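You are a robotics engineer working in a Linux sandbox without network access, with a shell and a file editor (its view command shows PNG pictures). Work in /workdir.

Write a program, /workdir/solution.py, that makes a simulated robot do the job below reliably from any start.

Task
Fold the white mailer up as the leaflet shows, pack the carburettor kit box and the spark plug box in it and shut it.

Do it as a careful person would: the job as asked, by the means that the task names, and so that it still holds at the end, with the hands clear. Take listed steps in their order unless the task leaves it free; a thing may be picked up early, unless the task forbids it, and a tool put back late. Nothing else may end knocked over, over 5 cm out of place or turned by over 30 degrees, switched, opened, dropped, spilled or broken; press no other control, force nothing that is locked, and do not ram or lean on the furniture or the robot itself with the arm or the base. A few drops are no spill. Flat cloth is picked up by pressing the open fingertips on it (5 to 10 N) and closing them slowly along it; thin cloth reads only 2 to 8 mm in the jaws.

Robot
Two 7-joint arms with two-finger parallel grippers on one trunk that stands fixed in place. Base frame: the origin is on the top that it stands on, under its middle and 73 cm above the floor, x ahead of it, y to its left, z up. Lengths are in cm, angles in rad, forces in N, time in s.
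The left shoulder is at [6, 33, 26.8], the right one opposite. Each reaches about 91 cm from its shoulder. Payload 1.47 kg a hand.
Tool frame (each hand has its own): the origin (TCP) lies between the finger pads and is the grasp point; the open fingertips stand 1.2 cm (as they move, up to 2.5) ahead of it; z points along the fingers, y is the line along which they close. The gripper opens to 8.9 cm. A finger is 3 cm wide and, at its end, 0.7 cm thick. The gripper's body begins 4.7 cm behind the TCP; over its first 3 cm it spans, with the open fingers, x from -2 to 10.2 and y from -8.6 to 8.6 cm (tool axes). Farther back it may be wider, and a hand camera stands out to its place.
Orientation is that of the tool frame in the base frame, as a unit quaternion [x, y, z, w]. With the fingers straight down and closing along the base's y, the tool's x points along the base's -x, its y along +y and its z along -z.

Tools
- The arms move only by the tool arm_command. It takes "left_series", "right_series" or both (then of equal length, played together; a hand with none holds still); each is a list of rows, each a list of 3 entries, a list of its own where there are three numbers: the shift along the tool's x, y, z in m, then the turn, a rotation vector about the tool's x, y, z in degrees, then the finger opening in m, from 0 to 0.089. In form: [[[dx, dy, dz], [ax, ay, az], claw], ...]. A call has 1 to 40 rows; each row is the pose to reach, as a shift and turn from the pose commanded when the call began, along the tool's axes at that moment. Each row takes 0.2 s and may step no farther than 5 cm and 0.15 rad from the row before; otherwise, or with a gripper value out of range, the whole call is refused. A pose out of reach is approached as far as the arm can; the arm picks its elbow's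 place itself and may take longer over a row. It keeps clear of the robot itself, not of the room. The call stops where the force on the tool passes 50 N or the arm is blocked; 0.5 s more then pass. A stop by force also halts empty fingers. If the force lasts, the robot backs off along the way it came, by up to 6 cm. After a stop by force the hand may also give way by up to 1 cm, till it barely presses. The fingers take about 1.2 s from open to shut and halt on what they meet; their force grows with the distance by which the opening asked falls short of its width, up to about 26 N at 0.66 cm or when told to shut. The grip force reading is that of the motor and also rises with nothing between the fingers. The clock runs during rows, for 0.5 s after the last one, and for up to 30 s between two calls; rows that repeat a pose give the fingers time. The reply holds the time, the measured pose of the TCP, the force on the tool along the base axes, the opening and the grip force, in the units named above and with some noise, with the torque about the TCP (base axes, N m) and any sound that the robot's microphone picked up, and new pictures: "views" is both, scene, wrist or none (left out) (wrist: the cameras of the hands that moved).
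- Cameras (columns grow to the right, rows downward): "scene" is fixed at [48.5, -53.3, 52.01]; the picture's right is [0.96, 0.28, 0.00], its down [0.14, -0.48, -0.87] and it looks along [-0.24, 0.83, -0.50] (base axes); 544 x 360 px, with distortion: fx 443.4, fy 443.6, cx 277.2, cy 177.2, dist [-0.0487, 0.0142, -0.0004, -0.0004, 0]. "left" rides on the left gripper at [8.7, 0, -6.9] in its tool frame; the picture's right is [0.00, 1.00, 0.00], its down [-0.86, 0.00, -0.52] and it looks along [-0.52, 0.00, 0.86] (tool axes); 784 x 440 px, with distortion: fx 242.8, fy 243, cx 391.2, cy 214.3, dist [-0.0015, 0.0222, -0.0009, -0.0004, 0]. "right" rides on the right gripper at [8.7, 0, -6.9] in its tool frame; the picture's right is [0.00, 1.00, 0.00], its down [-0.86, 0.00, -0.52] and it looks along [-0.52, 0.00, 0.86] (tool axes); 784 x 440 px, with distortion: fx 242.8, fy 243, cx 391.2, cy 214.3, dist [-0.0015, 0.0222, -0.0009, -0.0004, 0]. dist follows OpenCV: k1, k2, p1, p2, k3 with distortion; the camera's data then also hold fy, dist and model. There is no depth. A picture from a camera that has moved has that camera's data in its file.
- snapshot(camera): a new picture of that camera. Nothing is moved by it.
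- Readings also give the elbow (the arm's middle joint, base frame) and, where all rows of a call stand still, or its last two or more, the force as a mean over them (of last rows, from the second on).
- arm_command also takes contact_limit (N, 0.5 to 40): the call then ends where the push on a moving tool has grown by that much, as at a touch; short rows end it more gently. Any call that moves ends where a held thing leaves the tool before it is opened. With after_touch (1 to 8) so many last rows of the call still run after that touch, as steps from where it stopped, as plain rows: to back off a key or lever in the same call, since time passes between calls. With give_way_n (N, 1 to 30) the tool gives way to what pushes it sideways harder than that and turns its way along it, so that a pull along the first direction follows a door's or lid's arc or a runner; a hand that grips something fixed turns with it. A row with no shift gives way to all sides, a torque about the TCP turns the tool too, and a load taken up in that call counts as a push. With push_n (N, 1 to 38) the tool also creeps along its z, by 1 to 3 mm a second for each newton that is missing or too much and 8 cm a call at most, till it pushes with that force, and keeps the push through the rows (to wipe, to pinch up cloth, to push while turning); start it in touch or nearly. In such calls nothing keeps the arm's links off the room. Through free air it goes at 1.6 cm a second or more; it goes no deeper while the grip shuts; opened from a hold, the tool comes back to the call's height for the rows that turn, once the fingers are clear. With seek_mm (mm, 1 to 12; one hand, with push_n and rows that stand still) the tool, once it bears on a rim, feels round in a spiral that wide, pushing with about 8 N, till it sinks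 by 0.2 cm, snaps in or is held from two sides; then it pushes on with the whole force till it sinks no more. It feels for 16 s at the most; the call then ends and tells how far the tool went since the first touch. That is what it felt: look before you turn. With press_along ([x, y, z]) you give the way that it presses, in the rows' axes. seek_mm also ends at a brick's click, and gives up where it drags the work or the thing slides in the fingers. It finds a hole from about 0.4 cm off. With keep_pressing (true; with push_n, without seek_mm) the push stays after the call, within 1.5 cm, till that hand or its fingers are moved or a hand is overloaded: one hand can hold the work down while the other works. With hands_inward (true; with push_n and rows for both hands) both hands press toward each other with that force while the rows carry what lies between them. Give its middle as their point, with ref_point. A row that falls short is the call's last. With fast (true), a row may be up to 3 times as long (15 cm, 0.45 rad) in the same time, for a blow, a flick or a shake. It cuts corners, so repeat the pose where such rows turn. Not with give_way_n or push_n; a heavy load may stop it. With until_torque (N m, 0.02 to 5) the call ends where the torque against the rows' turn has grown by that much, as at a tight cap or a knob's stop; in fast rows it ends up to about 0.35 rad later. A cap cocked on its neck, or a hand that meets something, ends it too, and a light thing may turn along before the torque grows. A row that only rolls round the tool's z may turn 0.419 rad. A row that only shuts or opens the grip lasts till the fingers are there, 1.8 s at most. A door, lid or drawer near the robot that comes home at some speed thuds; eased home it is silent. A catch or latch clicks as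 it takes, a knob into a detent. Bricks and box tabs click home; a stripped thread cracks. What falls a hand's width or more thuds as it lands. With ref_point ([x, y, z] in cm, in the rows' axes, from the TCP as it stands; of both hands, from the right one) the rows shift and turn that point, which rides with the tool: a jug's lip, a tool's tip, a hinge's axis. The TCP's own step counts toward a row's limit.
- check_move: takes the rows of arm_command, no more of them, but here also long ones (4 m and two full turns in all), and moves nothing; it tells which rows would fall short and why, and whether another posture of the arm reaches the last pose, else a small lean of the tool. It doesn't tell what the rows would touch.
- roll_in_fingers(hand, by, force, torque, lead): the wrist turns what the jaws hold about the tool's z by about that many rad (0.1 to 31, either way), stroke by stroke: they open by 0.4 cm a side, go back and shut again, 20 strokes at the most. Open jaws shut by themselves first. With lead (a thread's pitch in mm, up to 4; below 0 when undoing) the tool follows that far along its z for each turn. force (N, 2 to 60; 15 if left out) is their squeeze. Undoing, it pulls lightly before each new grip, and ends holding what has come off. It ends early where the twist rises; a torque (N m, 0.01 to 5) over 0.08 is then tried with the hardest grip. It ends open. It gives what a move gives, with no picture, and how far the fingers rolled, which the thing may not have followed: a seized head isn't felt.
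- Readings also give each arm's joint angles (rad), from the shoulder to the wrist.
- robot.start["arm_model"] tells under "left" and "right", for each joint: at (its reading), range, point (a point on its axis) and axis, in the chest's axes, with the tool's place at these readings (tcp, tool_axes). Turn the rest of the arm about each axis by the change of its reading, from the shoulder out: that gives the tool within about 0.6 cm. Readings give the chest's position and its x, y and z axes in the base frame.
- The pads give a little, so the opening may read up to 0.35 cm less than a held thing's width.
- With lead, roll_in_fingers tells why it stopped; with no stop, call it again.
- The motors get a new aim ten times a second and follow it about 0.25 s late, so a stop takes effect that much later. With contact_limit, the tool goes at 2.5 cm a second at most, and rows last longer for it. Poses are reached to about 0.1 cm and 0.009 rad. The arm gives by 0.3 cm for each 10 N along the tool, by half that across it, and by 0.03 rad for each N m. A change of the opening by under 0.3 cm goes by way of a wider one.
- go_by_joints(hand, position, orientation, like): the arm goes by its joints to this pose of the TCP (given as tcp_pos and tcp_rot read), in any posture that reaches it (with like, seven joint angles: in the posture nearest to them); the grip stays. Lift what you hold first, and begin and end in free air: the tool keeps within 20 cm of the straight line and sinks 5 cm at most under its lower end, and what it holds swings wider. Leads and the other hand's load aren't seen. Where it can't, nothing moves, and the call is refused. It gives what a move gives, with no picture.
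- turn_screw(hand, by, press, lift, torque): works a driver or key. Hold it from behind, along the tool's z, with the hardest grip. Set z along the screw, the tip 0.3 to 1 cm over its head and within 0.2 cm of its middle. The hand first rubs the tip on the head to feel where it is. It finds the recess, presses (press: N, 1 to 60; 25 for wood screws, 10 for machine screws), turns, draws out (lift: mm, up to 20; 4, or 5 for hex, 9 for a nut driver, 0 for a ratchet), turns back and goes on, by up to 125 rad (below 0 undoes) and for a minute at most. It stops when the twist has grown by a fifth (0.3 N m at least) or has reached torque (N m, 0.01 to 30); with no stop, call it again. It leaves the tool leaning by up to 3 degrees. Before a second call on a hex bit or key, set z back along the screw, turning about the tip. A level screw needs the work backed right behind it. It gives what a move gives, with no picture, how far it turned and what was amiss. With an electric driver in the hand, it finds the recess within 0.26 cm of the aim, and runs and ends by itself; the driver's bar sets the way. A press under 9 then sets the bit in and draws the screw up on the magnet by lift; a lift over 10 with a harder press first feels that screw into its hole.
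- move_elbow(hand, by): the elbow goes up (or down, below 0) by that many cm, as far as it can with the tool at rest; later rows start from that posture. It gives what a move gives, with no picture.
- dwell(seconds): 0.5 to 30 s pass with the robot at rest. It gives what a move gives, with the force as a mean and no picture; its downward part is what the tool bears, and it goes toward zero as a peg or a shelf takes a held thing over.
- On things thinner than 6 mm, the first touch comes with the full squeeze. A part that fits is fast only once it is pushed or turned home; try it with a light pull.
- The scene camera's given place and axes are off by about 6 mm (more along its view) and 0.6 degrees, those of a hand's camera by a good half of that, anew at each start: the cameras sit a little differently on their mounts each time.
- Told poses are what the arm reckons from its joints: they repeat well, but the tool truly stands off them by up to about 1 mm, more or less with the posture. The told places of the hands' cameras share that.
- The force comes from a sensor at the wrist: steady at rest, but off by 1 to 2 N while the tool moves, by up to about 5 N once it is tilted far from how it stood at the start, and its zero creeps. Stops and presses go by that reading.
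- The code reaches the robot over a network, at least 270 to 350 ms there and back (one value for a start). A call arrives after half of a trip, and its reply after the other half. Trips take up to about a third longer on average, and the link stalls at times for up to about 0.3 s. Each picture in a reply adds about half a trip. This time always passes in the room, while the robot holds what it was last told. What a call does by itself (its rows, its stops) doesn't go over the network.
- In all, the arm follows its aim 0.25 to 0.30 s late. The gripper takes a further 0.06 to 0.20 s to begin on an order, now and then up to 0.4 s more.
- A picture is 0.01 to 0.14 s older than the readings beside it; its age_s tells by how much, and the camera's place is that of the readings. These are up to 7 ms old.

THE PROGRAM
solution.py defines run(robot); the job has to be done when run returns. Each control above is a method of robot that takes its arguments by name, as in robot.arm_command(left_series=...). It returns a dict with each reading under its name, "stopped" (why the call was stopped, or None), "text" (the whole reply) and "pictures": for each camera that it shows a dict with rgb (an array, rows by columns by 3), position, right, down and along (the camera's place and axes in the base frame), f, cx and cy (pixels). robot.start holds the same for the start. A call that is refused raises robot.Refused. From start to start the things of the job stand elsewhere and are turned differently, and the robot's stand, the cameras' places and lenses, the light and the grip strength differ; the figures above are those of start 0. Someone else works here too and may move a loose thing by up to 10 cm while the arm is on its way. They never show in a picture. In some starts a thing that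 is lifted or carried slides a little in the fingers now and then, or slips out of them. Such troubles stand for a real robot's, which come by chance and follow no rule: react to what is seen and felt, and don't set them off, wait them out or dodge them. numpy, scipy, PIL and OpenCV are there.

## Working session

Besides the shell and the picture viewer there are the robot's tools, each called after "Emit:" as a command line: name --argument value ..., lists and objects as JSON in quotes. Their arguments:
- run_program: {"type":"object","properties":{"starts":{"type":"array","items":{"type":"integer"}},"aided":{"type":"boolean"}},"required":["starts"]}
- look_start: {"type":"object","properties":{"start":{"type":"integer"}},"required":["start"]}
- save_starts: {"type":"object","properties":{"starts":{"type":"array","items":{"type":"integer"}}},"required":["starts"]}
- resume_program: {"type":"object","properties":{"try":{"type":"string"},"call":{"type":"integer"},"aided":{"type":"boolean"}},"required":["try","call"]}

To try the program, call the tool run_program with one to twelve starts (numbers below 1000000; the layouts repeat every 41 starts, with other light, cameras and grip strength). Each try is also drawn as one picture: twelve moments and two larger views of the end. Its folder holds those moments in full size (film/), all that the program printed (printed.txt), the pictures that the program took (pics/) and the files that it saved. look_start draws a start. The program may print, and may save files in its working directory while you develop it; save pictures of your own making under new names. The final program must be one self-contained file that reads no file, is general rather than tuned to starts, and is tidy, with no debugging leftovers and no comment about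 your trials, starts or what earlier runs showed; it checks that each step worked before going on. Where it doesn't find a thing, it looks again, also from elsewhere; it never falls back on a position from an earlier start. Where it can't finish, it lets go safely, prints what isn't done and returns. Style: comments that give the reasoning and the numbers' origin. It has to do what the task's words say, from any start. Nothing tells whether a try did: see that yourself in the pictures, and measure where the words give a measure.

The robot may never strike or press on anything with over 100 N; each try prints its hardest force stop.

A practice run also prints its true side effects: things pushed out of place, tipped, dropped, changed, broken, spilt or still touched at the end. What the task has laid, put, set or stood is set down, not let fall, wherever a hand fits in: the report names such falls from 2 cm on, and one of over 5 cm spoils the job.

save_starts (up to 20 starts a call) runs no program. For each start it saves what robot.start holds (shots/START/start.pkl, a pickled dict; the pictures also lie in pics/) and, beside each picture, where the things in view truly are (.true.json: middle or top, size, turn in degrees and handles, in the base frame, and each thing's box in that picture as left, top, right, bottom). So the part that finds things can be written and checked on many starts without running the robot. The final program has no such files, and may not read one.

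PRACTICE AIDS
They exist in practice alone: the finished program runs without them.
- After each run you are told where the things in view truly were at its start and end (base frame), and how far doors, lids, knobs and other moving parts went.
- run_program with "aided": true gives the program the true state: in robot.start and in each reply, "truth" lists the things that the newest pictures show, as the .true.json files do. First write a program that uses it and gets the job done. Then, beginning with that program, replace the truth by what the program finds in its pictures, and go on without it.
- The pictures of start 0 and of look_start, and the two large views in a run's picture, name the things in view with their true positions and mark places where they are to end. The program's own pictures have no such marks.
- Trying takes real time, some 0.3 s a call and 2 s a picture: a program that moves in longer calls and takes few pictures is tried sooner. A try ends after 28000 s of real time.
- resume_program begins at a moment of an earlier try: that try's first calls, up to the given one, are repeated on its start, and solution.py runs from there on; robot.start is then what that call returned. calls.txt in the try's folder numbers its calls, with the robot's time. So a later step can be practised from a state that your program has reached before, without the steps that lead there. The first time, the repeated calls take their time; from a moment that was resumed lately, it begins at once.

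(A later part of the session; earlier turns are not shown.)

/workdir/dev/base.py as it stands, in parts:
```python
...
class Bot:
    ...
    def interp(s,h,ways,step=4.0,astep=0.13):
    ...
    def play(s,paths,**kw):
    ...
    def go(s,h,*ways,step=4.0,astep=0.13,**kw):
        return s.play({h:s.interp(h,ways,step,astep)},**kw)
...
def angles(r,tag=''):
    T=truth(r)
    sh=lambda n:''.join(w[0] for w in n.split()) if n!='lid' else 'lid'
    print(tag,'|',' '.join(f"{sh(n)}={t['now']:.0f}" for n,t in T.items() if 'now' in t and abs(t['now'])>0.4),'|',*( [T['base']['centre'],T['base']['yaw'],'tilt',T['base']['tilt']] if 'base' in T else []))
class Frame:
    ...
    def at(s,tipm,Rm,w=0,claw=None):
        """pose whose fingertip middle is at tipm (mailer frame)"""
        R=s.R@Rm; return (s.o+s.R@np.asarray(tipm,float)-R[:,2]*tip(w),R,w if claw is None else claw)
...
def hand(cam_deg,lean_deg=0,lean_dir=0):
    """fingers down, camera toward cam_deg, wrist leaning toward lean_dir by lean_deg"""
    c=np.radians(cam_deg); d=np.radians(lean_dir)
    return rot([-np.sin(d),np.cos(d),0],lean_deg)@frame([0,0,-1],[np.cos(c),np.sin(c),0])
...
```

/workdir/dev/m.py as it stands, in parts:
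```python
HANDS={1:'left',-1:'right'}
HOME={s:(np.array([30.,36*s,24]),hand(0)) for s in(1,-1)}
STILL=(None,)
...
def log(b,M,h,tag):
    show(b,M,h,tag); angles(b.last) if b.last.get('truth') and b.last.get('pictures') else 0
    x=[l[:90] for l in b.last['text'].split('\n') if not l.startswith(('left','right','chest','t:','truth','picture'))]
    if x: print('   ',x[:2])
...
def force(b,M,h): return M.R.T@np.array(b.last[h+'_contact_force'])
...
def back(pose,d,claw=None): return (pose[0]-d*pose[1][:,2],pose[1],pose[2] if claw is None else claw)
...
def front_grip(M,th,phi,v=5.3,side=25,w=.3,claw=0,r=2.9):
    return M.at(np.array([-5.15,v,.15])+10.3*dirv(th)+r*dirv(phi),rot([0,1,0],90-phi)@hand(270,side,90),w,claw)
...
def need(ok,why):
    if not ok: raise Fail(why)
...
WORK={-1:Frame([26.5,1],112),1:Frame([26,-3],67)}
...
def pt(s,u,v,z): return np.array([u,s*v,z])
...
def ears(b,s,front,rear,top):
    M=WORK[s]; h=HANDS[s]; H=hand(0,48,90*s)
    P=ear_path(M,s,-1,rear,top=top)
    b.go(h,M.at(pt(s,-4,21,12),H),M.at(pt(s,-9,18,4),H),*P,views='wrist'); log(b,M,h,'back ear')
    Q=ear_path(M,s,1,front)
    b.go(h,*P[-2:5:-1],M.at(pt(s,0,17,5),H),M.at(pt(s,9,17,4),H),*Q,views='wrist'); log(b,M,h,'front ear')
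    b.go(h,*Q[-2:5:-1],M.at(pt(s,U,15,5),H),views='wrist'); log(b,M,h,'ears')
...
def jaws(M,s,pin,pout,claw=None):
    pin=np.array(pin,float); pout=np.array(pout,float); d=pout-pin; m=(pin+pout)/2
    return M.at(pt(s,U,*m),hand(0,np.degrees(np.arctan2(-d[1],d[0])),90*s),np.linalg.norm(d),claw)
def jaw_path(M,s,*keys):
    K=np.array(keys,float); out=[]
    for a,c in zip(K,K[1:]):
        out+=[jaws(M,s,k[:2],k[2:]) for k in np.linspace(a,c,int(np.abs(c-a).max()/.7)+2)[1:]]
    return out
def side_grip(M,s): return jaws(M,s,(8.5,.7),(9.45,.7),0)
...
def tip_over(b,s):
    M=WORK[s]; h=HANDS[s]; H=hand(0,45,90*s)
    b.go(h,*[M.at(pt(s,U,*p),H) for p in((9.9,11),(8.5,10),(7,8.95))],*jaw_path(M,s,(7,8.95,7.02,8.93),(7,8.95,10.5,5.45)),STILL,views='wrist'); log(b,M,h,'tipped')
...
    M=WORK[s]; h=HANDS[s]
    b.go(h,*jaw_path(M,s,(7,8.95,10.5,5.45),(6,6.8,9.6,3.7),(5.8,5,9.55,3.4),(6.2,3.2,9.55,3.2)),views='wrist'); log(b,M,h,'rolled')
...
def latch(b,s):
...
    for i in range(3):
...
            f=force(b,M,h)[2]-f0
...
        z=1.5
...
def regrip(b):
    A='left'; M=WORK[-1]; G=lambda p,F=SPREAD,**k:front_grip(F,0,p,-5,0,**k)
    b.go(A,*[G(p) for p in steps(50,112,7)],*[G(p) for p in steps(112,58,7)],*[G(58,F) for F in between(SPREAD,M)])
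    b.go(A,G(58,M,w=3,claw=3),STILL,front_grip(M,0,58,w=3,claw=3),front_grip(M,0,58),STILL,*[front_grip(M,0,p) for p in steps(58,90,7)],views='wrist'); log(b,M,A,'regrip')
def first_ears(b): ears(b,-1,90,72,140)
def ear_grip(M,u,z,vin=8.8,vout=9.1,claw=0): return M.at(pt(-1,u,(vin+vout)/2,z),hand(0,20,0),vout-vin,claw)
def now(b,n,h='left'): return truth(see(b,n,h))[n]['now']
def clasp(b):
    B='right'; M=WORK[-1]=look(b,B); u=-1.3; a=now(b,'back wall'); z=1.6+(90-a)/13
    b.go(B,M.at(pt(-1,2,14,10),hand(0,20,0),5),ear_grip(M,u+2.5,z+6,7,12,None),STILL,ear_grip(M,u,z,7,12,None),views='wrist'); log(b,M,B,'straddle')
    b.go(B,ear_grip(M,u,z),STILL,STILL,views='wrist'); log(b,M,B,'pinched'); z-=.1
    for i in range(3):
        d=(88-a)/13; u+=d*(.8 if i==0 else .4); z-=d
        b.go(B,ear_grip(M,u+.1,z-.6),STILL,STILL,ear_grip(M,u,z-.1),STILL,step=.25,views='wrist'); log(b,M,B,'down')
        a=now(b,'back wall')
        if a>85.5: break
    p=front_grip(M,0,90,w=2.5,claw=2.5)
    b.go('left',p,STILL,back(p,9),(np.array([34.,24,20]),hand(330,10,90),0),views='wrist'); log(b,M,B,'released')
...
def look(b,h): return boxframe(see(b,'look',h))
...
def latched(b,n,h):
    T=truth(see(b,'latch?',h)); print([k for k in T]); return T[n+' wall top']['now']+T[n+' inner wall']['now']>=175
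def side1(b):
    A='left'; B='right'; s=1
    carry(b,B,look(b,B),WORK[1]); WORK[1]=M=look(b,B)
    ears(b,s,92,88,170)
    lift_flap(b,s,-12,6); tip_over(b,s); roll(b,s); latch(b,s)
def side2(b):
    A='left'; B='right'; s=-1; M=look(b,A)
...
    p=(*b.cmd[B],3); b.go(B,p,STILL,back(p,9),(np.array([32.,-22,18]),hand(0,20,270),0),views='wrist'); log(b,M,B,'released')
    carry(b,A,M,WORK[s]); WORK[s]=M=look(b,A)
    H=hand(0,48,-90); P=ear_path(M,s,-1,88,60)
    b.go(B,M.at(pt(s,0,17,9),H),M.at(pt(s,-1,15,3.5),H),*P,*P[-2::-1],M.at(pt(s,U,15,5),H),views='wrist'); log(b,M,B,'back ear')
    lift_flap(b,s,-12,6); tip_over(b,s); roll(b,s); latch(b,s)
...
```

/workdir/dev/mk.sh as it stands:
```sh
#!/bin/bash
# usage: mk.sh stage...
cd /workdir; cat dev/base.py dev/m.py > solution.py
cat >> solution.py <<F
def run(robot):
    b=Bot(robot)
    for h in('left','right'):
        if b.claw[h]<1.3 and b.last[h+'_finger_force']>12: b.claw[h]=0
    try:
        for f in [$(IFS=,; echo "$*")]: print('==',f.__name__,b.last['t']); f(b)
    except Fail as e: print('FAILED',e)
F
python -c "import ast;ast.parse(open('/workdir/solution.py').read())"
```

```bash
cd /workdir
python - <<'E'
s=open('dev/m.py').read()
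s=s[:s.index('def leave(b)')]
a=s.index('def latch(b,s):'); e=s.index('def regrip(b):')
s=s[:a]+'''def roll(b,s):
    M=WORK[s]; h=HANDS[s]
    b.go(h,*jaw_path(M,s,(7,8.95,10.5,5.45),(6,6.8,9.6,3.7),(5.8,5,9.55,3.4),(6.2,3.2,9.55,3.2)),views='wrist'); log(b,M,h,'rolled')
def seat_pose(M,s,z,w,claw=None,u=-2,pitch=26): return M.at(pt(s,u,9.48-w/2,z),hand(0,pitch,0),w,claw)
def clicked(b): return 'click' in b.last['text']
def latch(b,s):
    M=WORK[s]; h=HANDS[s]; z=1.9; heard=False
    b.go(h,seat_pose(M,s,3,3.4),seat_pose(M,s,z,3.4),STILL,step=1.5,views='wrist'); log(b,M,h,'deep'); f0=force(b,M,h)[2]
    b.go(h,seat_pose(M,s,z,1.1),seat_pose(M,s,z,.95,0),STILL,STILL,step=.25,views='wrist'); log(b,M,h,'shut')
    for i in range(3):
        b.go(h,seat_pose(M,s,z,.95,.8),STILL,STILL,views='wrist'); log(b,M,h,'light')
        for k in range(5):
            f=force(b,M,h)[2]-f0
            if f>28: break
            z-=min(.5,(32-f)/28)
            b.go(h,seat_pose(M,s,z,.95,.8),STILL,STILL,step=.2,views='wrist'); log(b,M,h,f'press {z:.2f}'); heard|=clicked(b)
        if heard: break
        z=1.5
        b.go(h,seat_pose(M,s,z,.95,1.2),STILL,STILL,seat_pose(M,s,z,.95,0),STILL,STILL,views='wrist'); log(b,M,h,'again'); heard|=clicked(b)
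    b.go(h,seat_pose(M,s,2,.95,1.5),STILL,seat_pose(M,s,2.2,.95,4),STILL,STILL,views='wrist'); log(b,M,h,'opened')
    need(heard,'no click')
def latch1(b): WORK[1]=look(b,'left'); latch(b,1)
'''+s[e:]
s=s.replace("tip_over(b,s); latch(b,s)\n    need(latched(b,'right','left'),'no latch')","tip_over(b,s); roll(b,s); latch(b,s)")
s=s.replace("tip_over(b,s); latch(b,s)\n    need(latched(b,'left','right'),'no latch')","tip_over(b,s); roll(b,s); latch(b,s)")
s=s.replace("b.go(A,side_grip(M,1),STILL,views='wrist'); log(b,M,A,'hold')","b.go(A,seat_pose(M,1,2.2,.95,0),STILL,views='wrist'); log(b,M,A,'hold')")
a=s.index("    b.play({h:b.interp(h,[jaws(M,t,(7,.7)")
s=s[:a]+"""    b.go(A,seat_pose(M,1,2.2,.95,4),STILL,STILL,views='wrist'); log(b,M,A,'let go')
    b.play({h:b.interp(h,[back(seat_pose(M,t,2.2,.95,4),9)]) for t,h in HANDS.items()},views='wrist'); log(b,M,B,'out')
    b.play({h:b.interp(h,[(*HOME[t],4)]) for t,h in HANDS.items()},views='both'); log(b,M,B,'tray')
"""
open('dev/m.py','w').write(s)
E
dev/mk.sh latch1 side2
```

```text
(no output)
```

Emit:
resume_program --try "041_start31" --call 62 --aided true

```text
start 31: the program ran to its end; ended at 236 s after 17 calls; force stops 0; side effects: mailer left front ear is still touched; mailer left back ear is still touched; mailer right inner is still touched; picture: runs/045_start31/film.png
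truly, at the start (base frame, cm): white mailer middle [23.3, 5.2, 0.2], turned 119.0 degrees; carburettor kit box middle [17.3, 37.9, 0.9], turned -52.0 degrees; white mailer inside top [23.0, 5.0, 0.3], turned 119.0 degrees; spark plug box middle [25.9, -34.3, 1.1], turned -84.0 degrees; white mailer left front ear middle [35.9, -0.7, 0.2], turned to -0.0 degrees (shut 90.0, open 0.0); white mailer left inner wall middle [32.8, -11.7, 0.2], turned to -0.0 degrees (shut 90.0, open 0.0); white mailer left wall top middle [31.1, -8.8, 0.2], turned to -0.0 degrees (shut 90.0, open 0.0); blue t-shirt middle [-3.3, 65.3, 4.8], its own corners (two of the hem, then the upper outer ends) [[-12.7, 64.4, 0.8], [-2.2, 67.2, 0.6], [-11.3, 52.4, 1.6], [-10.2, 71.2, 0.5]], the middle of its top edge [7.7, 62.0, 0.9], 12% lying open; white mailer left outer wall middle [29.4, -5.7, 0.2], turned to -0.0 degrees (shut 90.0, open 0.0); washing basket middle [-2.5, 63.0, 4.3], turned 90.0 degrees; white mailer front wall middle [30.5, 9.2, 0.2], turned to 0.0 degrees (shut 90.0, open 0.0); white mailer left back ear middle [21.7, -8.6, 0.2], turned to 0.0 degrees (shut 90.0, open 0.0); white mailer back wall middle [16.1, 1.1, 0.2], turned to -0.0 degrees (shut 90.0, open 0.0); white mailer left lid wing middle [14.1, -12.0, 0.2], turned to 0.0 degrees (shut 90.0, open 0.0); white mailer right front ear middle [24.9, 19.0, 0.2], turned to -0.0 degrees (shut 90.0, open 0.0)
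truly, at the end (base frame, cm): white mailer middle [26.0, -3.0, 0.2], turned 67.0 degrees; carburettor kit box middle [17.3, 37.9, 0.9], turned -52.0 degrees; white mailer inside top [25.6, -2.8, 0.3], turned 67.0 degrees; spark plug box middle [25.9, -34.3, 1.1], turned -84.0 degrees; white mailer right outer wall middle [29.6, 5.7, 3.3], turned to 88.8 degrees (shut 90.0, open 0.0); white mailer right inner wall middle [29.0, 4.3, 3.9], turned to 101.1 degrees (shut 90.0, open 0.0); white mailer right wall top middle [29.5, 5.5, 6.6], turned to 61.2 degrees (shut 90.0, open 0.0); white mailer left front ear middle [25.1, -12.4, 3.1], turned to 89.6 degrees (shut 90.0, open 0.0); white mailer left back ear middle [19.7, -10.1, 3.3], turned to 89.7 degrees (shut 90.0, open 0.0); white mailer right front ear middle [32.1, 4.2, 3.1], turned to 89.4 degrees (shut 90.0, open 0.0); white mailer left outer wall middle [21.1, -14.5, 0.2], turned to 0.7 degrees (shut 90.0, open 0.0); white mailer left wall top middle [19.8, -17.7, 0.2], turned to 0.5 degrees (shut 90.0, open 0.0); white mailer right lid wing middle [24.8, 8.9, 11.4], turned to 0.1 degrees (shut 90.0, open 0.0); white mailer left lid wing middle [16.7, -10.5, 11.4], turned to 0.8 degrees (shut 90.0, open 0.0); white mailer back wall middle [21.1, -0.9, 3.3], turned to 87.3 degrees (shut 90.0, open 0.0); white mailer front wall middle [30.7, -4.9, 3.3], turned to 91.3 degrees (shut 90.0, open 0.0)
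truly, parts that move: white mailer left front ear turns from 90 (shut) to 0 (open) degrees: -0 at the start, -0 to 167.7 on the way, 89.6 at the end; white mailer left inner wall turns from 90 (shut) to 0 (open) degrees: -0 at the start, -0 to 0.2 on the way, 0.2 at the end; white mailer left wall top turns from 90 (shut) to 0 (open) degrees: -0 at the start, -0 to 0.6 on the way, 0.5 at the end; white mailer left outer wall turns from 90 (shut) to 0 (open) degrees: -0 at the start, -0 to 4.8 on the way, 0.7 at the end; white mailer front wall turns from 90 (shut) to 0 (open) degrees: 0 at the start, 0 to 92 on the way, 91.3 at the end; white mailer left back ear turns from 90 (shut) to 0 (open) degrees: 0 at the start, 0 to 132.4 on the way, 89.7 at the end; white mailer back wall turns from 90 (shut) to 0 (open) degrees: -0 at the start, -0 to 87.5 on the way, 87.3 at the end; white mailer left lid wing turns from 90 (shut) to 0 (open) degrees: 0 at the start, 0 to 0.8 on the way, 0.8 at the end
1 -0.9 -0.1] w 0.91 
 | riw=112 row=90 rbe=90 lfe=90 rwt=68 lbe=90 rfe=90 low=1 lwt=0 llw=1 bw=87 | [25.9, -3.0, 0.2] 67.0 tilt 0
press 1.40 left t 208.8 tip [-1.96  9.    1.8 ] F [-4.4  0.4 13.2] w 0.91 
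 | riw=112 row=90 rbe=90 lfe=90 rwt=68 lbe=90 rfe=90 low=1 lwt=0 llw=1 bw=87 | [25.9, -3.0, 0.2] 67.0 tilt 0
press 0.90 left t 210.9 tip [-1.86  9.    1.55] F [-5.4  2.7 20.4] w 0.91 
 | riw=112 row=90 rbe=90 lfe=90 rwt=68 lbe=90 rfe=90 low=1 lwt=0 llw=1 bw=87 | [25.9, -3.0, 0.2] 67.0 tilt 0
press 0.49 left t 213.0 tip [-1.74  8.98  1.39] F [-8.9  4.4 29.5] w 0.91 
 | riw=110 row=90 rbe=90 lfe=90 rwt=70 rfe=90 lbe=90 low=1 lwt=0 llw=1 bw=87 | [25.9, -3.0, 0.2] 67.0 tilt 0
again left t 215.8 tip [-1.84  8.99  1.59] F [0.6 0.2 2.6] w 0.91 
 | riw=111 row=90 rbe=90 lfe=90 rwt=69 lbe=90 rfe=90 low=1 lwt=0 llw=1 bw=87 | [25.9, -3.0, 0.2] 67.0 tilt 0
light left t 218.0 tip [-1.86  8.98  1.63] F [1.1 0.6 2.8] w 0.91 
 | riw=111 row=90 rbe=90 lfe=90 rwt=69 lbe=90 rfe=90 low=1 lwt=0 llw=1 bw=87 | [25.9, -3.0, 0.2] 67.0 tilt 0
press 1.00 left t 220.1 tip [-1.81  8.99  1.5 ] F [-3.2  2.6 16.8] w 0.91 
 | riw=111 row=90 rbe=90 lfe=90 rwt=69 lbe=90 rfe=90 low=1 lwt=0 llw=1 bw=87 | [25.9, -3.0, 0.2] 67.0 tilt 0
press 0.50 left t 222.1 tip [-1.68  8.97  1.35] F [-8.9  3.7 28.1] w 0.91 
 | riw=110 row=90 rbe=90 lfe=90 rwt=70 rfe=90 lbe=90 low=1 lwt=0 llw=1 fw=91 | [25.9, -3.0, 0.2] 67.0 tilt 0
again left t 225.0 tip [-1.87  8.97  1.62] F [ 0.6 -0.8  2.7] w 0.91 
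 | riw=111 row=90 rbe=90 lfe=90 rwt=69 lbe=90 rfe=90 low=1 lwt=0 llw=1 bw=87 | [25.9, -3.0, 0.2] 67.0 tilt 0
light left t 227.2 tip [-1.85  8.98  1.6 ] F [ 0.7 -0.3  3.3] w 0.91 
 | riw=111 row=90 rbe=90 lfe=90 rwt=69 lbe=90 rfe=90 low=1 lwt=0 llw=1 bw=87 | [25.9, -3.0, 0.2] 67.0 tilt 0
press 1.00 left t 229.3 tip [-1.84  8.98  1.6 ] F [-4.2  1.  19.2] w 0.91 
 | riw=111 row=90 rbe=90 lfe=90 rwt=69 lbe=90 rfe=90 low=1 lwt=0 llw=1 bw=87 | [25.9, -3.0, 0.2] 67.0 tilt 0
press 0.54 left t 231.4 tip [-1.81  8.99  1.48] F [-7.4  4.9 30.5] w 0.91 
 | riw=110 row=90 rbe=90 lfe=90 rwt=70 rfe=90 lbe=90 low=1 lwt=0 llw=1 bw=87 | [25.9, -3.0, 0.2] 67.0 tilt 0
again left t 234.1 tip [-1.89  8.98  1.58] F [1.4 1.3 2.9] w 0.91 
 | riw=111 row=90 rbe=90 lfe=90 rwt=69 lbe=90 rfe=90 low=1 lwt=0 llw=1 bw=87 | [25.9, -3.0, 0.2] 67.0 tilt 0
opened left t 236.2 tip [-1.92  8.99  2.24] F [-0.6 -0.7  0.3] w 3.95 
 | row=89 riw=101 rwt=61 rbe=89 lfe=90 lbe=90 rfe=89 low=1 lwt=0 llw=1 bw=87 | [26.0, -3.0, 0.2] 67.0 tilt 0
FAILED no click
```

```bash
cd /workdir; head -8 runs/045_start31/printed.txt | cut -c1-150; ls runs/045_start31/pics | grep png | tr '\n' ' '; ls runs/041_start31/pics | grep png | tail -6 | tr '\n' ' '; ls runs/042_start31/pics | grep png | tail -9 | tr '\n' ' '
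```

```text
== latch1 198.8
look | rwt=68 lfe=90 riw=78 rfe=89 row=88 lbe=90 low=1 rbe=89 lwt=1 fw=91 llw=1 | [26.0, -3.0, 0.2] 67.0 tilt 0
deep left t 201.6 tip [-1.99  7.73  1.85] F [0.1 0.7 0. ] w 3.38 
 | riw=84 row=89 lfe=90 rbe=89 rwt=72 lbe=90 rfe=89 low=1 lwt=1 bw=87 fw=91 | [25.8, -3.0, 0.2] 68.0 tilt 0
shut left t 204.5 tip [-1.94  8.96  1.89] F [0.7 0.2 0. ] w 0.91 
 | riw=111 row=90 lfe=90 rwt=69 rbe=90 lbe=90 rfe=90 low=1 lwt=1 llw=1 fw=91 | [25.8, -3.0, 0.2] 68.0 tilt 0
light left t 206.8 tip [-1.97  9.    1.86] F [-0.1 -0.9 -0.1] w 0.91 
 | riw=112 row=90 rbe=90 lfe=90 rwt=68 lbe=90 rfe=90 low=1 lwt=0 llw=1 bw=87 | [25.9, -3.0, 0.2] 67.0 tilt 0
086_left.png 087_left.png 088_left.png 089_left.png 091_left.png 092_left.png 093_left.png 094_left.png 095_left.png 097_left.png 098_left.png 099_left.png 100_left.png 101_left.png 103_left.png 104_left.png 105_left.png 106_left.png 082_left.png 084_left.png 085_left.png 086_left.png 087_left.png 089_left.png 103_right.png 104_right.png 106_right.png 107_right.png 108_right.png 109_right.png 110_left.png 110_right.png 110_scene.png 
```

```bash
cd /workdir; python - <<'E'
import cv2,numpy as np
fs=['runs/041_start31/pics/086_left.png','runs/045_start31/pics/087_left.png','runs/045_start31/pics/093_left.png','runs/045_start31/pics/106_left.png','runs/044_start31/pics/123_right.png','runs/042_start31/pics/106_right.png']
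ims=[]
for f in fs:
    im=cv2.imread(f)[160:440,250:540].astype(float); im=(255*(im/255)**0.55).astype(np.uint8); im=cv2.resize(im,None,fx=1.8,fy=1.8,interpolation=cv2.INTER_CUBIC); cv2.putText(im,f[5:8]+f[-13:],(5,15),0,.5,(0,255,255)); ims.append(im)
cv2.imwrite('/tmp/m.png',np.vstack([np.hstack(ims[:3]),np.hstack(ims[3:])]))
E
```

```text
(no output)
```

View /tmp/m.png

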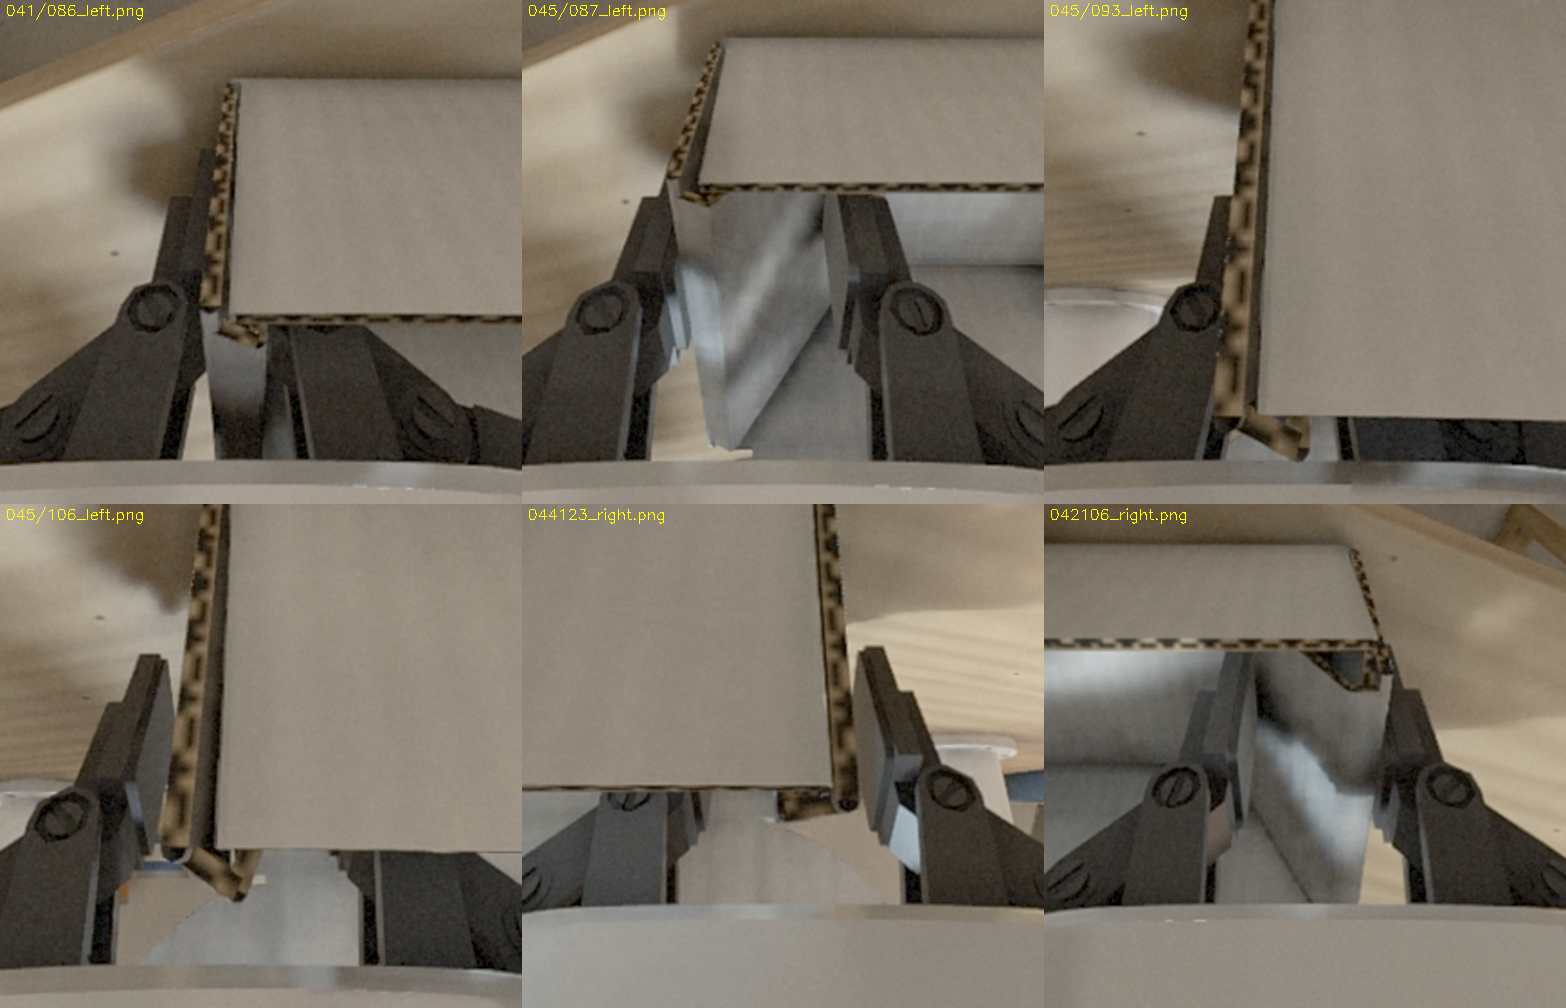

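```bash
cd /workdir; python - <<'E'
s=open('dev/m.py').read()
a=s.index('def latch(b,s):'); e=s.index('def latch1(b)')
s=s[:a]+'''def palm(b,s,w,F,f0,z=1.6):
    M=WORK[s]; h=HANDS[s]; heard=False; z-=F/45
    for k in range(3):
        b.go(h,seat_pose(M,s,z,w),STILL,STILL,step=.2,views='wrist'); log(b,M,h,f'press {z:.2f}'); heard|=clicked(b)
        f=force(b,M,h)[2]-f0
        if f>F-4: break
        z-=min(.5,(F-f)/24)
    return heard
def latch(b,s):
    M=WORK[s]; h=HANDS[s]; z=1.9; heard=False
    b.go(h,seat_pose(M,s,3,3.4),seat_pose(M,s,z,3.4),STILL,step=1.5,views='wrist'); log(b,M,h,'deep'); f0=force(b,M,h)[2]
    b.go(h,seat_pose(M,s,z,2.4),STILL,STILL,views='wrist'); log(b,M,h,'2.4')
    palm(b,s,2.4,25,f0)
    b.go(h,seat_pose(M,s,z,2.4),STILL,seat_pose(M,s,z,1.1),seat_pose(M,s,z,.95,0),STILL,STILL,step=.25,views='wrist'); log(b,M,h,'shut'); heard|=clicked(b)
    b.go(h,seat_pose(M,s,z,1.4),STILL,STILL,views='wrist'); log(b,M,h,'loose'); heard|=clicked(b)
    heard|=palm(b,s,1.4,28,f0)
    b.go(h,seat_pose(M,s,2,.95,1.5),STILL,seat_pose(M,s,2.2,.95,4),STILL,STILL,views='wrist'); log(b,M,h,'opened')
    need(heard,'no click')
'''+s[e:]
open('dev/m.py','w').write(s)
s=open('dev/base.py').read()
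s=s.replace("""' '.join(f"{sh(n)}={t['now']:.0f}" for n,t in T.items()""","""' '.join(f"{sh(n)}={t['now']:.{int(sh(n)[1:] in('ow','iw','wt'))}f}" for n,t in sorted(T.items())""")
open('dev/base.py','w').write(s)
E
dev/mk.sh latch1 side2
```

```text
(no output)
```

Emit:
resume_program --try "041_start31" --call 62 --aided true

```text
start 31: the program ran to its end; ended at 222 s after 11 calls; force stops 0; side effects: mailer left front ear is still touched; mailer left back ear is still touched; mailer right inner is still touched; picture: runs/046_start31/film.png
truly, at the start (base frame, cm): white mailer middle [23.3, 5.2, 0.2], turned 119.0 degrees; carburettor kit box middle [17.3, 37.9, 0.9], turned -52.0 degrees; white mailer inside top [23.0, 5.0, 0.3], turned 119.0 degrees; spark plug box middle [25.9, -34.3, 1.1], turned -84.0 degrees; white mailer left front ear middle [35.9, -0.7, 0.2], turned to -0.0 degrees (shut 90.0, open 0.0); white mailer left inner wall middle [32.8, -11.7, 0.2], turned to -0.0 degrees (shut 90.0, open 0.0); white mailer left wall top middle [31.1, -8.8, 0.2], turned to -0.0 degrees (shut 90.0, open 0.0); blue t-shirt middle [-3.3, 65.3, 4.8], its own corners (two of the hem, then the upper outer ends) [[-12.7, 64.4, 0.8], [-2.2, 67.2, 0.6], [-11.3, 52.4, 1.6], [-10.2, 71.2, 0.5]], the middle of its top edge [7.7, 62.0, 0.9], 12% lying open; white mailer left outer wall middle [29.4, -5.7, 0.2], turned to -0.0 degrees (shut 90.0, open 0.0); washing basket middle [-2.5, 63.0, 4.3], turned 90.0 degrees; white mailer front wall middle [30.5, 9.2, 0.2], turned to 0.0 degrees (shut 90.0, open 0.0); white mailer left back ear middle [21.7, -8.6, 0.2], turned to 0.0 degrees (shut 90.0, open 0.0); white mailer back wall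 middle [16.1, 1.1, 0.2], turned to -0.0 degrees (shut 90.0, open 0.0); white mailer left lid wing middle [14.1, -12.0, 0.2], turned to 0.0 degrees (shut 90.0, open 0.0); white mailer right front ear middle [24.9, 19.0, 0.2], turned to -0.0 degrees (shut 90.0, open 0.0)
truly, at the end (base frame, cm): white mailer middle [25.9, -3.0, 0.2], turned 67.0 degrees; carburettor kit box middle [17.3, 37.9, 0.9], turned -52.0 degrees; white mailer inside top [25.6, -2.8, 0.3], turned 67.0 degrees; spark plug box middle [25.9, -34.3, 1.1], turned -84.0 degrees; white mailer right outer wall middle [29.6, 5.7, 3.3], turned to 88.7 degrees (shut 90.0, open 0.0); white mailer right inner wall middle [29.0, 4.3, 3.9], turned to 97.9 degrees (shut 90.0, open 0.0); white mailer right wall top middle [29.5, 5.5, 6.6], turned to 64.1 degrees (shut 90.0, open 0.0); white mailer left front ear middle [25.1, -12.4, 3.1], turned to 89.5 degrees (shut 90.0, open 0.0); white mailer left back ear middle [19.7, -10.1, 3.3], turned to 89.7 degrees (shut 90.0, open 0.0); white mailer right front ear middle [32.0, 4.3, 3.1], turned to 89.4 degrees (shut 90.0, open 0.0); white mailer left outer wall middle [21.1, -14.5, 0.2], turned to 0.7 degrees (shut 90.0, open 0.0); white mailer left wall top middle [19.8, -17.7, 0.2], turned to 0.5 degrees (shut 90.0, open 0.0); white mailer right lid wing middle [24.7, 8.9, 11.4], turned to 0.1 degrees (shut 90.0, open 0.0); white mailer left lid wing middle [16.7, -10.5, 11.4], turned to 0.8 degrees (shut 90.0, open 0.0); white mailer back wall middle [21.0, -0.9, 3.3], turned to 87.2 degrees (shut 90.0, open 0.0); white mailer front wall middle [30.6, -4.9, 3.3], turned to 91.3 degrees (shut 90.0, open 0.0)
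truly, parts that move: white mailer left front ear turns from 90 (shut) to 0 (open) degrees: -0 at the start, -0 to 90.1 on the way, 89.5 at the end; white mailer left inner wall turns from 90 (shut) to 0 (open) degrees: -0 at the start, -0 to -0 on the way, -0 at the end; white mailer left wall top turns from 90 (shut) to 0 (open) degrees: -0 at the start, -0 to 0.6 on the way, 0.5 at the end; white mailer left outer wall turns from 90 (shut) to 0 (open) degrees: -0 at the start, -0 to 0.8 on the way, 0.7 at the end; white mailer front wall turns from 90 (shut) to 0 (open) degrees: 0 at the start, 0 to 91.3 on the way, 91.3 at the end; white mailer left back ear turns from 90 (shut) to 0 (open) degrees: 0 at the start, 0 to 90 on the way, 89.7 at the end; white mailer back wall turns from 90 (shut) to 0 (open) degrees: -0 at the start, -0 to 87.2 on the way, 87.2 at the end; white mailer left lid wing turns from 90 (shut) to 0 (open) degrees: 0 at the start, 0 to 0.8 on the way, 0.8 at the end
== latch1 198.8
look | fw=91 lbe=90 lfe=90 llw=1 low=0.8 lwt=0.6 rbe=89 rfe=89 riw=77.5 row=88.3 rwt=67.9 | [26.0, -3.0, 0.2] 67.0 tilt 0
deep left t 201.6 tip [-2.    7.76  1.87] F [-0.   0.3  0.7] w 3.34 
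 | bw=87 fw=91 lbe=90 lfe=90 low=0.7 lwt=0.6 rbe=89 rfe=89 riw=84.0 row=89.4 rwt=72.1 | [25.7, -2.9, 0.2] 68.0 tilt 0
2.4 left t 203.2 tip [-1.95  8.28  1.84] F [ 1.4  0.9 -0.1] w 2.24 
 | bw=87 lbe=90 lfe=90 llw=1 low=0.7 lwt=0.6 rbe=89 rfe=89 riw=94.7 row=89.5 rwt=71.6 | [25.8, -2.9, 0.2] 68.0 tilt 0
press 1.04 left t 205.7 tip [-1.85  8.29  1.4 ] F [-3.9  4.2 13.7] w 2.28 
 | bw=87 lbe=90 lfe=90 llw=1 low=0.7 lwt=0.5 rbe=89 rfe=89 riw=94.4 row=89.4 rwt=72.8 | [25.8, -3.0, 0.2] 68.0 tilt 0
press 0.54 left t 207.7 tip [-1.71  8.3   1.28] F [-7.9  5.6 24.1] w 2.24 
 | bw=87 lbe=90 lfe=90 llw=1 low=0.7 lwt=0.5 rbe=89 rfe=89 riw=93.8 row=89.3 rwt=73.9 | [25.8, -3.0, 0.2] 68.0 tilt 0
shut left t 211.9 tip [-1.91  8.96  1.82] F [ 1.7 -1.1 -1. ] w 0.95 
 | fw=91 lbe=90 lfe=90 llw=1 low=0.7 lwt=0.5 rbe=90 rfe=90 riw=110.7 row=90.0 rwt=69.4 | [25.8, -2.9, 0.2] 68.0 tilt 0
loose left t 213.6 tip [-1.97  8.73  1.9 ] F [ 0.2 -0.1 -1. ] w 1.48 
 | bw=87 lbe=90 lfe=90 llw=1 low=0.7 lwt=0.5 rbe=89 rfe=90 riw=106.7 row=89.6 rwt=67.6 | [25.9, -2.9, 0.2] 68.0 tilt 0
press 0.98 left t 216.1 tip [-1.77  8.71  1.39] F [-4.1  3.2 14.6] w 1.48 
 | bw=87 lbe=90 lfe=90 llw=1 low=0.7 lwt=0.5 rbe=90 rfe=90 riw=103.9 row=89.7 rwt=70.7 | [25.9, -3.0, 0.2] 67.0 tilt 0
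press 0.48 left t 218.1 tip [-1.63  8.7   1.26] F [-7.3  2.8 24.2] w 1.52 
 | bw=87 lbe=90 lfe=90 llw=1 low=0.7 lwt=0.5 rbe=89 rfe=90 riw=103.4 row=89.6 rwt=71.1 | [25.9, -3.0, 0.2] 67.0 tilt 0
press 0.29 left t 219.7 tip [-1.55  8.72  1.19] F [-9.1  5.  29.9] w 1.52 
 | bw=87 lbe=90 lfe=90 llw=1 low=0.7 lwt=0.5 rbe=89 rfe=90 riw=103.2 row=89.6 rwt=71.3 | [25.9, -3.0, 0.2] 67.0 tilt 0
opened left t 221.8 tip [-1.9   8.95  2.23] F [-0.  -0.8  0.1] w 3.95 
 | bw=87 lbe=90 lfe=90 llw=1 low=0.7 lwt=0.5 rbe=89 rfe=89 riw=97.9 row=88.7 rwt=64.1 | [25.9, -3.0, 0.2] 67.0 tilt 0
FAILED no click
```

```bash
cd /workdir; cat runs/046_start31/printed.txt | cut -c1-150 | head -34
```

```text
== latch1 198.8
look | fw=91 lbe=90 lfe=90 llw=1 low=0.8 lwt=0.6 rbe=89 rfe=89 riw=77.5 row=88.3 rwt=67.9 | [26.0, -3.0, 0.2] 67.0 tilt 0
deep left t 201.6 tip [-2.    7.76  1.87] F [-0.   0.3  0.7] w 3.34 
 | bw=87 fw=91 lbe=90 lfe=90 low=0.7 lwt=0.6 rbe=89 rfe=89 riw=84.0 row=89.4 rwt=72.1 | [25.7, -2.9, 0.2] 68.0 tilt 0
2.4 left t 203.2 tip [-1.95  8.28  1.84] F [ 1.4  0.9 -0.1] w 2.24 
 | bw=87 lbe=90 lfe=90 llw=1 low=0.7 lwt=0.6 rbe=89 rfe=89 riw=94.7 row=89.5 rwt=71.6 | [25.8, -2.9, 0.2] 68.0 tilt 0
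press 1.04 left t 205.7 tip [-1.85  8.29  1.4 ] F [-3.9  4.2 13.7] w 2.28 
 | bw=87 lbe=90 lfe=90 llw=1 low=0.7 lwt=0.5 rbe=89 rfe=89 riw=94.4 row=89.4 rwt=72.8 | [25.8, -3.0, 0.2] 68.0 tilt 0
press 0.54 left t 207.7 tip [-1.71  8.3   1.28] F [-7.9  5.6 24.1] w 2.24 
 | bw=87 lbe=90 lfe=90 llw=1 low=0.7 lwt=0.5 rbe=89 rfe=89 riw=93.8 row=89.3 rwt=73.9 | [25.8, -3.0, 0.2] 68.0 tilt 0
shut left t 211.9 tip [-1.91  8.96  1.82] F [ 1.7 -1.1 -1. ] w 0.95 
 | fw=91 lbe=90 lfe=90 llw=1 low=0.7 lwt=0.5 rbe=90 rfe=90 riw=110.7 row=90.0 rwt=69.4 | [25.8, -2.9, 0.2] 68.0 tilt 0
loose left t 213.6 tip [-1.97  8.73  1.9 ] F [ 0.2 -0.1 -1. ] w 1.48 
 | bw=87 lbe=90 lfe=90 llw=1 low=0.7 lwt=0.5 rbe=89 rfe=90 riw=106.7 row=89.6 rwt=67.6 | [25.9, -2.9, 0.2] 68.0 tilt 0
press 0.98 left t 216.1 tip [-1.77  8.71  1.39] F [-4.1  3.2 14.6] w 1.48 
 | bw=87 lbe=90 lfe=90 llw=1 low=0.7 lwt=0.5 rbe=90 rfe=90 riw=103.9 row=89.7 rwt=70.7 | [25.9, -3.0, 0.2] 67.0 tilt 0
press 0.48 left t 218.1 tip [-1.63  8.7   1.26] F [-7.3  2.8 24.2] w 1.52 
 | bw=87 lbe=90 lfe=90 llw=1 low=0.7 lwt=0.5 rbe=89 rfe=90 riw=103.4 row=89.6 rwt=71.1 | [25.9, -3.0, 0.2] 67.0 tilt 0
press 0.29 left t 219.7 tip [-1.55  8.72  1.19] F [-9.1  5.  29.9] w 1.52 
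 | bw=87 lbe=90 lfe=90 llw=1 low=0.7 lwt=0.5 rbe=89 rfe=90 riw=103.2 row=89.6 rwt=71.3 | [25.9, -3.0, 0.2] 67.0 tilt 0
opened left t 221.8 tip [-1.9   8.95  2.23] F [-0.  -0.8  0.1] w 3.95 
 | bw=87 lbe=90 lfe=90 llw=1 low=0.7 lwt=0.5 rbe=89 rfe=89 riw=97.9 row=88.7 rwt=64.1 | [25.9, -3.0, 0.2] 67.0 tilt 0
FAILED no click
```

```bash
cd /workdir
python - <<'E'
s=open('dev/m.py').read()
s=s.replace("def first_ears(b): ears(b,-1,90,72,140)","def first_ears(b):\n    b.go('left',front_grip(WORK[-1],0,86)); ears(b,-1,86,72,140)")
s=s.replace("p=front_grip(M,0,90,w=2.5,claw=2.5)","p=front_grip(M,0,86,w=2.5,claw=2.5)")
s=s.replace("ears(b,s,92,88,170)","ears(b,s,88,87,170)")
open('dev/m.py','w').write(s)
E
dev/mk.sh first_ears clasp side1 side2
```

```text
(no output)
```

Emit:
resume_program --try "040_start31" --call 38 --aided true

```text
start 31: the program ran to its end; ended at 288 s after 63 calls; force stops 0; side effects: none; picture: runs/047_start31/film.png
truly, at the start (base frame, cm): white mailer middle [23.3, 5.2, 0.2], turned 119.0 degrees; carburettor kit box middle [17.3, 37.9, 0.9], turned -52.0 degrees; white mailer inside top [23.0, 5.0, 0.3], turned 119.0 degrees; spark plug box middle [25.9, -34.3, 1.1], turned -84.0 degrees; white mailer left front ear middle [35.9, -0.7, 0.2], turned to -0.0 degrees (shut 90.0, open 0.0); white mailer left inner wall middle [32.8, -11.7, 0.2], turned to -0.0 degrees (shut 90.0, open 0.0); white mailer left wall top middle [31.1, -8.8, 0.2], turned to -0.0 degrees (shut 90.0, open 0.0); blue t-shirt middle [-3.3, 65.3, 4.8], its own corners (two of the hem, then the upper outer ends) [[-12.7, 64.4, 0.8], [-2.2, 67.2, 0.6], [-11.3, 52.4, 1.6], [-10.2, 71.2, 0.5]], the middle of its top edge [7.7, 62.0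, 0.9], 12% lying open; white mailer left outer wall middle [29.4, -5.7, 0.2], turned to -0.0 degrees (shut 90.0, open 0.0); washing basket middle [-2.5, 63.0, 4.3], turned 90.0 degrees; white mailer front wall middle [30.5, 9.2, 0.2], turned to 0.0 degrees (shut 90.0, open 0.0); white mailer left back ear middle [21.7, -8.6, 0.2], turned to 0.0 degrees (shut 90.0, open 0.0); white mailer back wall middle [16.1, 1.1, 0.2], turned to -0.0 degrees (shut 90.0, open 0.0); white mailer left lid wing middle [14.1, -12.0, 0.2], turned to 0.0 degrees (shut 90.0, open 0.0); white mailer right front ear middle [24.9, 19.0, 0.2], turned to -0.0 degrees (shut 90.0, open 0.0)
truly, at the end (base frame, cm): white mailer middle [26.2, 1.3, 0.2], turned 112.0 degrees; carburettor kit box middle [17.3, 37.9, 0.9], turned -52.0 degrees; white mailer inside top [25.9, 1.2, 0.3], turned 112.0 degrees; spark plug box middle [25.9, -34.3, 1.1], turned -84.0 degrees; white mailer left lid wing middle [25.1, -10.5, 11.4], turned to 0.7 degrees (shut 90.0, open 0.0); white mailer right lid wing middle [17.2, 9.0, 11.4], turned to 0.1 degrees (shut 90.0, open 0.0); white mailer right wall top middle [22.9, 9.7, 6.4], turned to 92.0 degrees (shut 90.0, open 0.0); white mailer right front ear middle [25.8, 10.9, 3.4], turned to 89.4 degrees (shut 90.0, open 0.0); white mailer left wall top middle [29.6, -7.1, 6.4], turned to 92.8 degrees (shut 90.0, open 0.0); white mailer right outer wall middle [22.7, 10.0, 3.3], turned to 89.5 degrees (shut 90.0, open 0.0); white mailer right inner wall middle [23.0, 9.3, 3.4], turned to 87.4 degrees (shut 90.0, open 0.0); white mailer left back ear middle [26.8, -8.2, 3.2], turned to 89.4 degrees (shut 90.0, open 0.0); white mailer left outer wall middle [29.7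, -7.4, 3.3], turned to 89.5 degrees (shut 90.0, open 0.0); white mailer right back ear middle [20.1, 8.6, 3.2], turned to 89.4 degrees (shut 90.0, open 0.0); white mailer left inner wall middle [29.5, -6.7, 3.4], turned to 86.6 degrees (shut 90.0, open 0.0); white mailer left front ear middle [32.6, -5.9, 3.4], turned to 89.4 degrees (shut 90.0, open 0.0)
truly, parts that move: white mailer left front ear turns from 90 (shut) to 0 (open) degrees: -0 at the start, -0 to 169.5 on the way, 89.4 at the end; white mailer left inner wall turns from 90 (shut) to 0 (open) degrees: -0 at the start, -0 to 110.5 on the way, 86.6 at the end; white mailer left wall top turns from 90 (shut) to 0 (open) degrees: -0 at the start, -0 to 94.6 on the way, 92.8 at the end; white mailer left outer wall turns from 90 (shut) to 0 (open) degrees: -0 at the start, -0 to 90.4 on the way, 89.5 at the end; white mailer front wall turns from 90 (shut) to 0 (open) degrees: 0 at the start, 0 to 88.6 on the way, 84.4 at the end; white mailer left back ear turns from 90 (shut) to 0 (open) degrees: 0 at the start, 0 to 130.2 on the way, 89.4 at the end; white mailer back wall turns from 90 (shut) to 0 (open) degrees: -0 at the start, -0 to 88.5 on the way, 88.3 at the end; white mailer left lid wing turns from 90 (shut) to 0 (open) degrees: 0 at the start, 0 to 0.8 on the way, 0.7 at the end
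=1 low=90.2 lwt=94.4 rbe=90 rfe=90 riw=86.9 row=89.8 rwt=93.6 | [26.3, 1.2, 0.2] 112.0 tilt 0
deep right t 261.1 tip [-1.99 -7.84  1.8 ] F [0.6 0.1 1.2] w 3.34 
 | bw=88 fw=84 lbe=90 lfe=90 liw=60.3 llw=1 low=90.0 lwt=94.6 rfe=90 riw=87.0 row=89.9 rwt=93.5 | [26.2, 1.2, 0.2] 111.0 tilt 0
2.4 right t 262.8 tip [-1.91 -8.27  1.78] F [0.5 0.5 0.4] w 2.58 
 | bw=88 fw=84 lbe=89 lfe=89 liw=69.5 llw=1 low=89.1 lwt=93.2 rfe=90 riw=87.0 row=89.9 rwt=93.5 | [26.2, 1.2, 0.2] 111.0 tilt 0
press 1.04 right t 265.3 tip [-1.79 -8.21  1.4 ] F [-3.   1.2 13.6] w 2.7 
 | bw=88 fw=84 lbe=89 lfe=89 liw=70.2 llw=1 low=89.1 lwt=92.8 rfe=90 riw=87.0 row=89.9 rwt=93.5 | [26.2, 1.2, 0.2] 112.0 tilt 0
press 0.54 right t 267.4 tip [-1.69 -8.22  1.25] F [-7.1 -1.  26.1] w 2.7 
 | bw=88 fw=84 lbe=89 lfe=89 liw=70.7 llw=1 low=89.1 lwt=92.4 rfe=90 riw=87.0 row=89.8 rwt=93.5 | [26.2, 1.2, 0.2] 112.0 tilt 0
shut right t 271.9 tip [-1.88 -9.06  1.81] F [ 2.1  1.4 -0.4] w 0.95 
 | bw=88 fw=84 lbe=90 lfe=90 liw=110.5 llw=1 low=90.0 lwt=69.6 rfe=90 riw=87.3 row=89.9 rwt=93.2 | [26.1, 1.2, 0.3] 111.0 tilt 0
loose right t 273.6 tip [-1.92 -8.83  1.75] F [-0.1  0.9 -0.3] w 1.44 
 | bw=88 fw=84 lbe=90 lfe=90 liw=103.6 llw=1 low=89.7 lwt=75.5 rfe=89 riw=87.3 row=89.6 rwt=93.1 | [26.3, 1.3, 0.2] 112.0 tilt 0
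press 0.98 right t 276.0 tip [-1.74 -8.77  1.26] F [-4.6 -0.8 13. ] w 1.48 
 | bw=88 fw=84 lbe=90 lfe=90 liw=89.7 llw=1 low=89.7 lwt=89.7 rfe=89 riw=87.3 row=89.6 rwt=93.1 | [26.3, 1.3, 0.2] 112.0 tilt 0
    ['heard: click']
press 0.48 right t 278.1 tip [-1.59 -8.75  1.08] F [-7.9 -1.8 25.6] w 1.48 
 | bw=88 fw=84 lbe=90 lfe=90 liw=86.6 llw=1 low=90.0 lwt=92.7 rfe=89 riw=87.3 row=89.6 rwt=93.1 | [26.3, 1.3, 0.2] 112.0 tilt 0
opened right t 280.1 tip [-1.86 -9.01  2.13] F [-0.4  0.9 -0.3] w 4.03 
 | bw=88 fw=84 lbe=89 lfe=89 liw=86.6 llw=1 low=89.5 lwt=92.8 rbe=89 rfe=89 riw=87.3 row=89.6 rwt=93.1 | [26.3, 1.3, 0.2] 112.0 tilt 0
let go left t 282.4 tip [-1.98  8.99  2.23] F [-0.7 -0.8 -0.1] w 4.03 
 | bw=88 fw=84 lfe=89 liw=86.6 llw=1 low=89.5 lwt=92.8 rbe=89 rfe=89 riw=87.4 row=89.5 rwt=92.0 | [26.2, 1.3, 0.2] 112.0 tilt 0
out right t 284.1 tip [ 2.14 -9.08 10.24] F [-0.   0.4 -0.3] w 4.03 
 | fw=84 lfe=89 liw=86.6 llw=1 low=89.5 lwt=92.8 rfe=89 riw=87.4 row=89.5 rwt=92.0 | [26.2, 1.3, 0.2] 112.0 tilt 0
tray right t 287.3 tip [-10.48 -35.96  21.57] F [0.1 0.3 0.3] w 4.03 
 | lbe=89 lfe=89 liw=86.6 llw=1 low=89.5 lwt=92.8 rbe=89 rfe=89 riw=87.4 row=89.5 rwt=92.0 | [26.2, 1.3, 0.2] 112.0 tilt 0
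```

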